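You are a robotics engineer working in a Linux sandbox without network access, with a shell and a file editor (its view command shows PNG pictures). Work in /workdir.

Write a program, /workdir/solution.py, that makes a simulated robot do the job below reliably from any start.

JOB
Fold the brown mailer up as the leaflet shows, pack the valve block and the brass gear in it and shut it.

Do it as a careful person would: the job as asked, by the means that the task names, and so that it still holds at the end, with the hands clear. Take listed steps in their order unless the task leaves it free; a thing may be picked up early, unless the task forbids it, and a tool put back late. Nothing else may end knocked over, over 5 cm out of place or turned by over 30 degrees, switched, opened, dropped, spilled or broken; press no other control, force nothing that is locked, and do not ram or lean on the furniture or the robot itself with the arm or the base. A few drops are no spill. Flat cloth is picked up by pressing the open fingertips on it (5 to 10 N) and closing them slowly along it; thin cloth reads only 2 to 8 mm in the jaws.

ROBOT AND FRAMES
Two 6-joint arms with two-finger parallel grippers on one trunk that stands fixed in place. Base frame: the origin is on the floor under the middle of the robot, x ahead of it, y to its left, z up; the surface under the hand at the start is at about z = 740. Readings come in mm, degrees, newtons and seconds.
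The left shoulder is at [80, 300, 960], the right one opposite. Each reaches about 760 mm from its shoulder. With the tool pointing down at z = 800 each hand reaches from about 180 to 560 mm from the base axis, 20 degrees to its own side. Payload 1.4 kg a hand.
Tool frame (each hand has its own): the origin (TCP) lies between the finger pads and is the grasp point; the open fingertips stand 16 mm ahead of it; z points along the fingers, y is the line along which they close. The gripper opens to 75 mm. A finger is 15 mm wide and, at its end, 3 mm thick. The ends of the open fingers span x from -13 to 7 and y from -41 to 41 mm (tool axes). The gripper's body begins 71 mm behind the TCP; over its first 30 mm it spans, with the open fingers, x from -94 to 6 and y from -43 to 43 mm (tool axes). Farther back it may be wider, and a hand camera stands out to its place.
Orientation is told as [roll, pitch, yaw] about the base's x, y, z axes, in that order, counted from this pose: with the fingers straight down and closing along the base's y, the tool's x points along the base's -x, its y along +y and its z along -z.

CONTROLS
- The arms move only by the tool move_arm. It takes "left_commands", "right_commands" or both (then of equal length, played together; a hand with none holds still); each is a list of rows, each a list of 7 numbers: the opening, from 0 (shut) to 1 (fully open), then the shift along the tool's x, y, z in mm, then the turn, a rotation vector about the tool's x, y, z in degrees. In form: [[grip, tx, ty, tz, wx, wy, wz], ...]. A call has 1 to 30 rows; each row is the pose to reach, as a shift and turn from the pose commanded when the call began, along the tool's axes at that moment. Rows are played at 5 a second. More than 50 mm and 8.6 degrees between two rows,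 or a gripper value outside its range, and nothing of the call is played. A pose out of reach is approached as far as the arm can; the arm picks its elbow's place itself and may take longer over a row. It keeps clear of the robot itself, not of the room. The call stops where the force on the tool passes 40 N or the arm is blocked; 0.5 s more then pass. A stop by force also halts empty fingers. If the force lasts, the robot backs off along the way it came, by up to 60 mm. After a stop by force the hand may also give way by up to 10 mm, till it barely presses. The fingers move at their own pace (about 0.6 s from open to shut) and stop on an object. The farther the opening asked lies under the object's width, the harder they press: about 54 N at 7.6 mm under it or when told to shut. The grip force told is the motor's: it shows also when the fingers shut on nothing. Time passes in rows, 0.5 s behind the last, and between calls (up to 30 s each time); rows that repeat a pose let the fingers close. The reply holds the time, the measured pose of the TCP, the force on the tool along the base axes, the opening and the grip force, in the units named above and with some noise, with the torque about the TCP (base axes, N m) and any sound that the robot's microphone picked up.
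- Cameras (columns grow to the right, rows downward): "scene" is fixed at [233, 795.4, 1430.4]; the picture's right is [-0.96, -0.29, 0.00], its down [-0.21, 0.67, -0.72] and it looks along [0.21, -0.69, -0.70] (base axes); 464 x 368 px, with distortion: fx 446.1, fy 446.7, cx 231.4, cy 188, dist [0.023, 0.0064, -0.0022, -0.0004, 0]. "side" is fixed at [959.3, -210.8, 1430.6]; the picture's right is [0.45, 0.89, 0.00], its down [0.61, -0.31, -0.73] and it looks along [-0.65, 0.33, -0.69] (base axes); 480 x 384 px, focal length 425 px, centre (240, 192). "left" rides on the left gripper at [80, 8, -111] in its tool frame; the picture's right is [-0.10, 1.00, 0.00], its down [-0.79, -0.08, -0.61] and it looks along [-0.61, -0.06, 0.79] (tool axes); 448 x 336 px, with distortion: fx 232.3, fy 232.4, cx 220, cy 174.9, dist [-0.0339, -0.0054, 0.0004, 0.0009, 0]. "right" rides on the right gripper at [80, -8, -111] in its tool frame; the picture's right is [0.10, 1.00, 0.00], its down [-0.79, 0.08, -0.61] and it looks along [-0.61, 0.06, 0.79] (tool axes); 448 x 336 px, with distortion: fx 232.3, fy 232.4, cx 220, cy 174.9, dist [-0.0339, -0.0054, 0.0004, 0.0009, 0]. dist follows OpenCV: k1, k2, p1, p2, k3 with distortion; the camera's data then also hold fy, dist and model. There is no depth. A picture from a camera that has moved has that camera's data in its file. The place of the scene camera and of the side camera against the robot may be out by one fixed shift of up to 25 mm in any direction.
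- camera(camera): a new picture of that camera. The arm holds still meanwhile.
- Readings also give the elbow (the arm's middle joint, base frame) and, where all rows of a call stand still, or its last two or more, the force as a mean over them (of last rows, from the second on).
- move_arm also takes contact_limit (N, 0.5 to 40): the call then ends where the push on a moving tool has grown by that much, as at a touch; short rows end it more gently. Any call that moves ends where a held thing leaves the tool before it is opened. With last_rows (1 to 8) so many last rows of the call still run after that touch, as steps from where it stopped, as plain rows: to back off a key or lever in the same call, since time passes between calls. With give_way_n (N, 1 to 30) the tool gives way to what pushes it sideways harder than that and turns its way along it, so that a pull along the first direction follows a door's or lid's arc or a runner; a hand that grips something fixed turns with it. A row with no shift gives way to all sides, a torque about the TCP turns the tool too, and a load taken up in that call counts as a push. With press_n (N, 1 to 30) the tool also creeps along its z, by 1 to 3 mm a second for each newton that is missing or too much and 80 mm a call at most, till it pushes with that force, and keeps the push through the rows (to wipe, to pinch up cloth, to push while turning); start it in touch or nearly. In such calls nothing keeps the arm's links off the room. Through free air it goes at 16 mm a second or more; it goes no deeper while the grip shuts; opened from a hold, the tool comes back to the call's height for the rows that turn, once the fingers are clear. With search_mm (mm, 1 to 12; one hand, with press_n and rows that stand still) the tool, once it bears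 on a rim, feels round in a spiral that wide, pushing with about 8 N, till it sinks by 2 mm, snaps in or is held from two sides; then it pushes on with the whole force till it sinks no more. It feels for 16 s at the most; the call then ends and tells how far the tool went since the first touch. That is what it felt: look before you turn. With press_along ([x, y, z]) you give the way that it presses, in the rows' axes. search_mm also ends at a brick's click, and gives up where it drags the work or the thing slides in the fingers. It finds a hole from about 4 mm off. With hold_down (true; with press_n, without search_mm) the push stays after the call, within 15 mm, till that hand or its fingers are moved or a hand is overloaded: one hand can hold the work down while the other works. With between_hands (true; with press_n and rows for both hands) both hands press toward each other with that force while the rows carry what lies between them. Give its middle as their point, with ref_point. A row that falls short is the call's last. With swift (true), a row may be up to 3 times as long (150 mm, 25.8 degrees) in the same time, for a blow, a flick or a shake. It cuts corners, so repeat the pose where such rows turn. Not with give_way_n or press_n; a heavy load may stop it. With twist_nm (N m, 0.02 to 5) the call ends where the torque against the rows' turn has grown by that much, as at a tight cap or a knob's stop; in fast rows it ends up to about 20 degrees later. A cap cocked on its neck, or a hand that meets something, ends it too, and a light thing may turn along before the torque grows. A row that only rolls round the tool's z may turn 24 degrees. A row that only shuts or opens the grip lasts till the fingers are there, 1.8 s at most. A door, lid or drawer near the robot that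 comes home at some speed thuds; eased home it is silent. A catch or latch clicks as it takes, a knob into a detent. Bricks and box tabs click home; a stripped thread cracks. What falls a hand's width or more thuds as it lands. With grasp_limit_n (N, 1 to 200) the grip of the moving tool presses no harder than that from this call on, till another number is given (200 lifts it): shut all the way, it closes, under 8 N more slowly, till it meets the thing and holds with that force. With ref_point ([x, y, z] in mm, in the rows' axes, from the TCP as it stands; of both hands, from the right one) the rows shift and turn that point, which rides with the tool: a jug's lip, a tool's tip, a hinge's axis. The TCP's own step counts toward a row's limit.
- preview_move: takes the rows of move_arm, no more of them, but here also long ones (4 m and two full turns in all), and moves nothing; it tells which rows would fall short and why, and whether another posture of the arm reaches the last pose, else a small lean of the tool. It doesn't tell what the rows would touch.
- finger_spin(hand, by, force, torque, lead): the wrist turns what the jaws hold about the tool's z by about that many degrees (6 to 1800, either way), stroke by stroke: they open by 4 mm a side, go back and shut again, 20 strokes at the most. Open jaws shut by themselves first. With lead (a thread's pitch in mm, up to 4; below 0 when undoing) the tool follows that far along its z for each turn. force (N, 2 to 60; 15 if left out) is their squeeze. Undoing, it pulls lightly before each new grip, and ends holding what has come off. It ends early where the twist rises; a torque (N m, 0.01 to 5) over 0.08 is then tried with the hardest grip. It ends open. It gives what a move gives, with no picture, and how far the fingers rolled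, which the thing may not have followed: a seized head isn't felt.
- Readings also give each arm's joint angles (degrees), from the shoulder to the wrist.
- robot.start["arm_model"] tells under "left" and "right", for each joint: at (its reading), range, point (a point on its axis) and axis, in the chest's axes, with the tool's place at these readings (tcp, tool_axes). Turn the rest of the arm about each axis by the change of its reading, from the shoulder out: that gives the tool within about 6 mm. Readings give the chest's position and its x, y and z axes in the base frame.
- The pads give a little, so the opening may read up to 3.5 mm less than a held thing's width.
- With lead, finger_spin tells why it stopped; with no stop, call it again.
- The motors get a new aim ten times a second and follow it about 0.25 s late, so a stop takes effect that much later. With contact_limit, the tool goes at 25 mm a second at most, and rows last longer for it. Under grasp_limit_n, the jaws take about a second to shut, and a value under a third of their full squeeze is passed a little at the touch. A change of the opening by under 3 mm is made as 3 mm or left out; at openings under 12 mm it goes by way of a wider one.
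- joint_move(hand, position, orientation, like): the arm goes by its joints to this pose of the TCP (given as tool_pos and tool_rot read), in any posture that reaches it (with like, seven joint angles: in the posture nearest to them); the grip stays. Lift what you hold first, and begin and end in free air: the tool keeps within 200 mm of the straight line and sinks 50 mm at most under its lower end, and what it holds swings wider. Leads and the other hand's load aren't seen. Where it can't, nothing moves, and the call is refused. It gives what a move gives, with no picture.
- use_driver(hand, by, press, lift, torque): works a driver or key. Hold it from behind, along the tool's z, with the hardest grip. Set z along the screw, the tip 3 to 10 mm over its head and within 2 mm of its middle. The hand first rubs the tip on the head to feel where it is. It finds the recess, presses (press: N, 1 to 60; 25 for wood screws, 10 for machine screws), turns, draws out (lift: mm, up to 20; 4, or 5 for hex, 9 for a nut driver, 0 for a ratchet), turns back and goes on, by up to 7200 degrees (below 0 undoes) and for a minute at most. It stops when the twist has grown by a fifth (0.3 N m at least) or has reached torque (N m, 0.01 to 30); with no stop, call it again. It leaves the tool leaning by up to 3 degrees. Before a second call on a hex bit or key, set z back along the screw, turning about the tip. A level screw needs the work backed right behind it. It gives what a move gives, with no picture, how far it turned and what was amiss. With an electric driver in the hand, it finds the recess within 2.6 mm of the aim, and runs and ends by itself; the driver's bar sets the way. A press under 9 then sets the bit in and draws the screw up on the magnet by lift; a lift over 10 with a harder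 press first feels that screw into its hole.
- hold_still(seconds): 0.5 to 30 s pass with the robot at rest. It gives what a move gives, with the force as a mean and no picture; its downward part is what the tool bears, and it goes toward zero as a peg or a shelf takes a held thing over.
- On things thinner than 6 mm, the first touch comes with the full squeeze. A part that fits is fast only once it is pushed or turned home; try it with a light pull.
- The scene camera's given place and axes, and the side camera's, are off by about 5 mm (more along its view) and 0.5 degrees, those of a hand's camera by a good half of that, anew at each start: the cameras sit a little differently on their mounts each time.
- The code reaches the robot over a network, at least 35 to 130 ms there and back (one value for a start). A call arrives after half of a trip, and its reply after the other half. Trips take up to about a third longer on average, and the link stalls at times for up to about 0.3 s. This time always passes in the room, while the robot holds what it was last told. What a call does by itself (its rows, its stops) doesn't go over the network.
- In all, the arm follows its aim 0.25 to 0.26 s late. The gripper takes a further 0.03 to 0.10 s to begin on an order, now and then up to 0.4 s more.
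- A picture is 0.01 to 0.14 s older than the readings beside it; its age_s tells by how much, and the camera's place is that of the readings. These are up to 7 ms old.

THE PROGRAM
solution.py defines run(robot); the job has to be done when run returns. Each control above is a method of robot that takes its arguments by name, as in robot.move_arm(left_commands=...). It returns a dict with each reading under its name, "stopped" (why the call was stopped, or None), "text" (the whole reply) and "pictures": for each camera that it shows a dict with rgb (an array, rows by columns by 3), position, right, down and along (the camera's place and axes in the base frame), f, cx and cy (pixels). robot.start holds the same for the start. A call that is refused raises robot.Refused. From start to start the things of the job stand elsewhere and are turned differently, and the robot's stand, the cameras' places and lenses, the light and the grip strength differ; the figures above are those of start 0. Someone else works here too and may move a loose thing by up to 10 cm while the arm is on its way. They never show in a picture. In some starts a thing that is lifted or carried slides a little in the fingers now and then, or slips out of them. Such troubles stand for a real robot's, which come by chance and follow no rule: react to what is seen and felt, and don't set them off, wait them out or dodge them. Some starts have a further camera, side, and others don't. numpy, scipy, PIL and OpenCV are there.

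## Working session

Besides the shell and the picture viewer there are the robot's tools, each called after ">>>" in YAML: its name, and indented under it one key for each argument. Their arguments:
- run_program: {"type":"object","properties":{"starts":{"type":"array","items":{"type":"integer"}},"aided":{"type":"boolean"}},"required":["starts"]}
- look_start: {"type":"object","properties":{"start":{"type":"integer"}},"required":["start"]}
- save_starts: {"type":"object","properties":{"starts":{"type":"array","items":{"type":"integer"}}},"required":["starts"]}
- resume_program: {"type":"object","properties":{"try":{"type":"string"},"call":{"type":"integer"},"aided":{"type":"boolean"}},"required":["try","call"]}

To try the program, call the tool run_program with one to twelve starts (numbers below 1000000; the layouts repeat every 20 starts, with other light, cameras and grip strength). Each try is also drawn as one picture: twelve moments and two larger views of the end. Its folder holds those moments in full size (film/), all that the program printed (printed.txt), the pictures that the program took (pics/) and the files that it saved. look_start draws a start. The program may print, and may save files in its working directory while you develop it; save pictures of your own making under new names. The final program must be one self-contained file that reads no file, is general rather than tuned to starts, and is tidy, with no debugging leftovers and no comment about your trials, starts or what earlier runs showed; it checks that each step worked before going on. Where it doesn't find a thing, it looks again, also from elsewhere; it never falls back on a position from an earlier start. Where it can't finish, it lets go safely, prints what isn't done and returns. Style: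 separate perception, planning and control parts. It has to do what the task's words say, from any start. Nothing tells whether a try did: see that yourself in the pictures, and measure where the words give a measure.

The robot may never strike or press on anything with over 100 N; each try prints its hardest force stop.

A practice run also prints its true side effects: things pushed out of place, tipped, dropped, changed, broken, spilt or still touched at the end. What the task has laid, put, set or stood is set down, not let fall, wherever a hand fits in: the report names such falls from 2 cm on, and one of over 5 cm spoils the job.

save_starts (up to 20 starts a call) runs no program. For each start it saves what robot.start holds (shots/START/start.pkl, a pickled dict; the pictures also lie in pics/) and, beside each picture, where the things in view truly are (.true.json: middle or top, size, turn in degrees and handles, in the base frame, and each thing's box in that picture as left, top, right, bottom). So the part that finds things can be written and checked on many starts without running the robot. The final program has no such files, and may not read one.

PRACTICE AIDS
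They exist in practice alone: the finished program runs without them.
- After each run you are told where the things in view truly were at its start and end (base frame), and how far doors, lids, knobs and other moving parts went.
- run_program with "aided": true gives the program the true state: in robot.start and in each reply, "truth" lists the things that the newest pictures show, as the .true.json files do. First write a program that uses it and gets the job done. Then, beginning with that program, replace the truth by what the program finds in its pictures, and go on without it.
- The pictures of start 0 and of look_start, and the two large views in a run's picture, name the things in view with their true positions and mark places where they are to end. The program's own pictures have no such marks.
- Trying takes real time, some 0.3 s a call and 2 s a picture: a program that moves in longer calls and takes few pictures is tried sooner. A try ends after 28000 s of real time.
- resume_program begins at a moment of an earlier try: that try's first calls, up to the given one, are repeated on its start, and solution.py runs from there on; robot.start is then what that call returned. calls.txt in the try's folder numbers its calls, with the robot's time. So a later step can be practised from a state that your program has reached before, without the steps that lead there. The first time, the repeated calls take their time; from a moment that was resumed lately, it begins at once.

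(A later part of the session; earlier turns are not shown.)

```bash
cd /workdir && ls && wc -l src/*.py && cat dev/build.sh
```

```text
dev
pics
runs
shots
solution.py
src
start0
  110 src/a_geometry.py
  205 src/b_models.py
  409 src/c_perception.py
  407 src/d_planning.py
  455 src/e_control.py
  355 src/f_job.py
 1941 total
#!/bin/bash
# dev/build.sh [experiment file] [state pickle]: builds solution.py
cd /workdir
cat src/[a-z]_*.py > solution.py
if [ -n "$1" ]; then
  cat dev/dbg.py >> solution.py
  if [ -n "$2" ]; then echo "STATE='$(base64 -w0 $2)'" >> solution.py; fi
  cat $1 >> solution.py
fi
python3 -c "import solution"
```

```bash
cd /workdir && cat src/f_job.py
```

```text
# ======================================================================
# The job: each step is tried, looked at, and tried again if need be
# ======================================================================

WORK_X = 362.0
ITEMS = (BLOCK, GEAR)


class Unfinished(Exception):
    """A step could not be done."""


class Job(Worker):

    def __init__(self, body):
        super().__init__(body)
        self.expected, self.expected_frame = {}, None
        self.bent = set()  # creases that have been worked on
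        self.views = []  # the newest pictures
        self.items = {}  # name -> frame where the item was last seen
        self.packed = set()

    @property
    def angles(self):
        return self.mailer.angles

    # ---- looking

    def look_from(self, hands, posts):
        views = []
        for way in posts:
            self.post(hands, way, way)
            views += [self.body.look(hand) for hand in hands]
        self.rest(*hands)
        return views

    def survey(self):
        """Finds the flat blank, calibrates both arms against it and measures the table."""
        for _ in range(3):
            self.rest(*HANDS)
            views = self.look_from(HANDS, LOOKOUTS + SEARCH[:1])
            for hand in HANDS:
                views += self.look_from([hand], SURVEY)
            frame, fit = find_blank(views)
            if fit < 0.3:
                continue
            for hand in HANDS:
                self.body[hand].card_colour = card_colour([view for view in views if view.hand == hand], frame)
            for view in views:
                view.balance(self.body[view.hand].card_colour)
            sightings = [sighting for sighting in (Sighting(view, frame) for view in views) if sighting.good]
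            if len(sightings) < 10:
                continue
            calibrations, frame, sightings = calibrate({hand: self.body[hand].calibration for hand in HANDS}, frame, sightings)
            if min(sum(s.view.hand == hand for s in sightings) for hand in HANDS) < 5:
                continue
            for hand in HANDS:
                self.body[hand].calibration = calibrations[hand]
            for view in views:
                view.pose = calibrations[view.hand].camera(view.joints, view.reported)
            self.body.table, self.mailer, self.views = Table(views, frame), Mailer(frame), views
            return
        raise Unfinished("the flat mailer was not found")

    def expect(self, angles):
        self.expected.update(angles)
        self.bent.update(angles)

    def see(self):
        """Looks at the mailer with the free hands and fits the model to what they show."""
        spread = {name: 6.0 if name in self.bent else 1.0 for name in CREASES}
        hoped = Mailer(self.mailer.frame if self.expected_frame is None else self.expected_frame, {**self.angles, **self.expected})
        for posts in (LOOKOUTS, LOOKOUTS + SEARCH):
            hands = [hand for hand in HANDS if hand not in self.holds]
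            self.rest(*hands)
            self.views = self.look_from(hands, posts)
            seen, agreement = self.recognise([hoped, self.mailer], list(self.expected), spread)
            if agreement > 0.4:
                self.mailer, self.expected, self.expected_frame = seen, {}, None
                return
            self.free_hands()
        raise Unfinished("the mailer was lost from sight")

    def recognise(self, guesses, loose, spread):
        tracker = Tracker(self.views)
        seen = tracker.fit(guesses, loose, spread)
        return seen, tracker.agreement(seen)

    def attempt(self, what, done, act, tries=3):
        for _ in range(tries):
            if done():
                return
            try:
                act()
            except Trouble as trouble:
                print(f"{what}: {trouble}")
                self.back_off()
            self.see()
        if not done():
            raise Unfinished(what)

    # ---- items

    def best_sight(self, item, views):
        return max((find_item(view, item, self.body.table) for view in views), key=lambda found: found[1])

    def search(self, item):
        """Where an item lies, roughly."""
        for posts in ([], SEARCH[:2], SEARCH[2:] + LOOKOUTS):
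            if posts:
                self.views = self.look_from(HANDS, posts)
            frame, fit = self.best_sight(item, self.views)
            if fit > 0.7:
                return frame
        if fit < 0.3:
            raise Trouble(f"the {item.name} was not found")
        return frame

    def approach(self, item):
        """Brings a hand over an item and looks at it from there; tells how to take it."""
        frame = self.items.pop(item.name, None)
        frame, self.views = self.search(item) if frame is None else frame, []
        hand, skip = "left" if frame[1, 3] > 0 else "right", 0
        for _ in range(5):
            options = (grasp for grasp in grasps(hand, item, frame) if grasp.reachable(self.body[hand].model, self.body.table))
            grasp = next(options, None)
            if grasp is None:
                raise Trouble(f"the {item.name} is out of reach")
            hover = withdrawn(grasp._replace(tilt=grasp.tilt - 15 * skip).way(OPENING), HOVER)
            self.body.move(hand, hover, hover, **BRISK)
            seen, fit = self.best_sight(item, [self.body.look(hand)])
            if seen is not None and fit > 0.4:
                moved = inverse(frame) @ seen
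                turned, frame = 0 if item.round else wrap(yaw_of(moved), 180), seen
                if fit > 0.72 and not skip and np.linalg.norm(moved[:2, 3]) < 15 and abs(turned) < 8:
                    return grasp._replace(frame=on_table(*seen[:2, 3], yaw_of(grasp.frame) + turned, TABLE))
            elif skip:
                break
            skip = int(fit <= 0.4)
        raise Trouble(f"the {item.name} is not where it was")

    def set_aside(self, item, grasp, goal):
        arm, table = self.body[grasp.hand].model, self.body.table
        options = (grasp._replace(frame=frame) for frame in parking_places(grasp.hand, item, table, self.mailer.frame, goal))
        parking = next((option for option in options if option.reachable(arm, table)), None)
        if parking is None:
            raise Trouble(f"there is no room for the {item.name}")
        self.put_aside(item, grasp, parking)
        self.rest(grasp.hand)

    def make_room(self, goal):
        """Items that lie where the blank or the hands will pass are set aside."""
        surveyed = self.views
        for item in ITEMS:
            self.views = surveyed
            for _ in range(6):
                try:
                    frame = self.items[item.name] = self.search(item)
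                    if out_of_the_way(item, frame, self.mailer.frame, goal):
                        break
                    self.set_aside(item, self.approach(item), goal)
                except Trouble as trouble:
                    print(f"setting the {item.name} aside: {trouble}")
                    self.back_off()
                self.views = []
            else:
                raise Unfinished(f"the {item.name} could not be set aside")

    def inside(self, item):
        frame, fit = self.best_sight(item, self.views)
        return fit > 0.3 and (np.abs(apply(inverse(self.mailer.frame), frame[:3, 3])[:2]) < (HALF_DEPTH, HALF_WIDTH - 10)).all()

    def pack(self, item):
        def act():
            self.centre(WORK_X, 20)
            grasp = self.approach(item)
            if grasp.tilt == PACKING_TILT and not grasp.lean:
                self.put_in(item, grasp)
            else:
                self.set_aside(item, grasp, self.mailer.frame)

        self.attempt(f"packing the {item.name}", lambda: self.inside(item), act, 6)

    # ---- folding

    def centre(self, x, tolerance=12):
        """Slides the mailer in front of the robot, squared to it."""
        def done():
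            frame = self.mailer.frame
            return abs(frame[0, 3] - x) < tolerance and abs(frame[1, 3]) < tolerance + 8 and abs(yaw_of(frame)) < 7

        def act():
            self.free_hands()
            yaw = yaw_of(self.mailer.frame)
            self.expected_frame = on_table(x, 0, yaw - np.clip(yaw, -45, 45), TABLE)
            if self.angles["right outer"] > 60:
                self.slide_box("left", self.expected_frame)
            else:
                self.drag(self.expected_frame, [(-15, 135), (25, 130)] + [(88, 120), (170, 110)] * (self.angles["back"] < 8))

        self.attempt("sliding the mailer into reach", done, act, 6)

    def start_back_wall(self, x):
        """Raises the back wall, with the lid on it, far enough that a finger can get under the lid."""
        def act():
            self.centre(x)
            self.hold("right", HOLD_FOR_BACK)
            if self.angles["back"] > 14:
                self.expect({"back": 42, "lid": 0})
                self.push_lid("left", 85)
            elif self.angles["left back ear"] > 14:
                self.expect({"back": 24, "left back ear": 27})
                self.lift_by_ear_root("left")
            else:
                self.expect({"left back ear": 27})
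                self.lift_edge("left", BACK_EAR, 58)

        self.attempt("raising the back wall", lambda: self.angles["back"] > 35, act, 8)

    def raise_front_wall(self):
        def act():
            self.centre(max(WORK_X, self.body.table.near + 140), 10)
            self.hold("right", HOLD_FOR_FRONT)
            if self.angles["front"] > 18:
                self.expect({"front": 90, "left front ear": -38, "right front ear": -38})
                self.push_front_wall("left")
            else:
                self.expect({"front": 38})
                self.lift_edge("left", FRONT, 80)

        self.attempt("raising the front wall", lambda: self.angles["front"] > 76, act, 6)

    def finish_back_wall(self):
        def act():
            self.centre(WORK_X - 7)
            self.hold("right", HOLD_OUTSIDE)
            self.expect({"back": 58, "lid": 0})
            self.push_lid("left", 118)

        self.attempt("raising the back wall", lambda: self.angles["back"] > 50, act)

    def fold_ears(self, hand):
        def act(wall):
            self.centre(WORK_X, 20)
            self.hold(OTHER[hand], HOLD_ASIDE)
            self.expect({f"{hand} {wall} ear": 88, wall: self.angles[wall] - 12})
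            self.fold_ear(hand, wall)

        for wall in ("back", "front"):
            self.attempt(f"folding the {hand} {wall} ear in", lambda: self.angles[f"{hand} {wall} ear"] > 68, lambda: act(wall))

    def square_front_wall(self):
        def act():
            self.hold("left", HOLD_ASIDE)
            self.expect({"front": 90})
            self.nudge_front_wall("right")

        self.attempt("standing the front wall upright", lambda: self.angles["front"] > 85, act)

    def lock_side(self, hand):
        """The left side is rolled while the right hand holds the back wall up; the left side then serves to hold the box."""
        parts = [f"{hand} {part}" for part in SIDE_PARTS]

        def hold_box():
            if not self.holding("left", on_rim):
                self.free_hands()
                self.travel("left", on_rim(24, 70), on_rim(24, 6))
                self.hold_side("left")

        def act():
            if hand == "right":
                hold_box()
            if sum(self.angles[part] for part in parts) < 12:
                if hand == "left":
                    self.centre(WORK_X, 20)
                    self.hold("right", HOLD_ASIDE)
                self.expect(dict(zip(parts, (10, 10))))
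                return self.lift_edge(hand, SIDE_WALL, 48)
            self.expect({**dict.fromkeys(parts, 90), "back": 90})
            if hand == "left":
                self.free_hands()
                self.hold_back_wall("right")
            self.raise_side(hand)
            if hand == "left":
                self.turn_back_wall("right", 90)
            self.roll_side(hand)
            any(self.seat_side(hand) for _ in range(3))
            self.travel(hand, on_rim(24, 70))
            self.free_hands()

        self.attempt(f"locking the {hand} side", lambda: min(self.angles[part] for part in parts) > 72, act, 5)

    def fold_wing_in(self, hand):
        def act():
            self.centre(WORK_X, 20)
            self.free_hands()
            self.hold_front_wall(OTHER[hand])
            self.expect({f"{hand} wing": 90})
            self.fold_wing(hand)
            self.rest(hand)
            self.free_hands()

        self.attempt(f"folding the {hand} wing", lambda: self.angles[f"{hand} wing"] > 80, act)

    def shut(self):
        def act():
            self.centre(WORK_X, 20)
            if self.angles["lid"] > 15:
                self.expect({"lid": 90, "tuck": 88})
                self.shut_lid("left")
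            elif self.angles["tuck"] > 42:
                self.expect({"lid": 26, "tuck": 82})
                self.crease_lid("left")
            else:
                self.expect({"lid": 0, "tuck": 55})
                self.bend_tuck("left")

        self.attempt("shutting the lid", lambda: self.angles["lid"] > 84, act, 8)

    def steps(self):
        """What has to be done, in its order."""
        def first_x():
            return min(self.body.table.far - 305, 338)

        return [("finding the mailer", self.survey),
                ("making room", lambda: self.make_room(on_table(first_x(), 0, 0, TABLE))),
                ("back wall", lambda: self.start_back_wall(first_x())),
                ("front wall", self.raise_front_wall),
                ("back wall upright", self.finish_back_wall),
                ("left ears", lambda: self.fold_ears("left")),
                ("right ears", lambda: self.fold_ears("right")),
                ("front wall upright", self.square_front_wall),
                ("left side", lambda: self.lock_side("left")),
                ("right side", lambda: self.lock_side("right")),
                ("gear", lambda: self.pack(GEAR)),
                ("valve block", lambda: self.pack(BLOCK)),
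                ("left wing", lambda: self.fold_wing_in("left")),
                ("right wing", lambda: self.fold_wing_in("right")),
                ("lid", self.shut)]


def run(robot):
    job = Job(Body(robot))
    steps = job.steps()
    try:
        while steps:
            steps[0][1]()
            steps.pop(0)
        job.free_hands()
    except (Unfinished, Trouble) as trouble:
        print(f"Stopped at: {trouble}. Not done: {', '.join(name for name, _ in steps)}.")
        try:
            job.back_off()
        except Trouble as further:
            print(f"The hands could not be drawn back: {further}")
```

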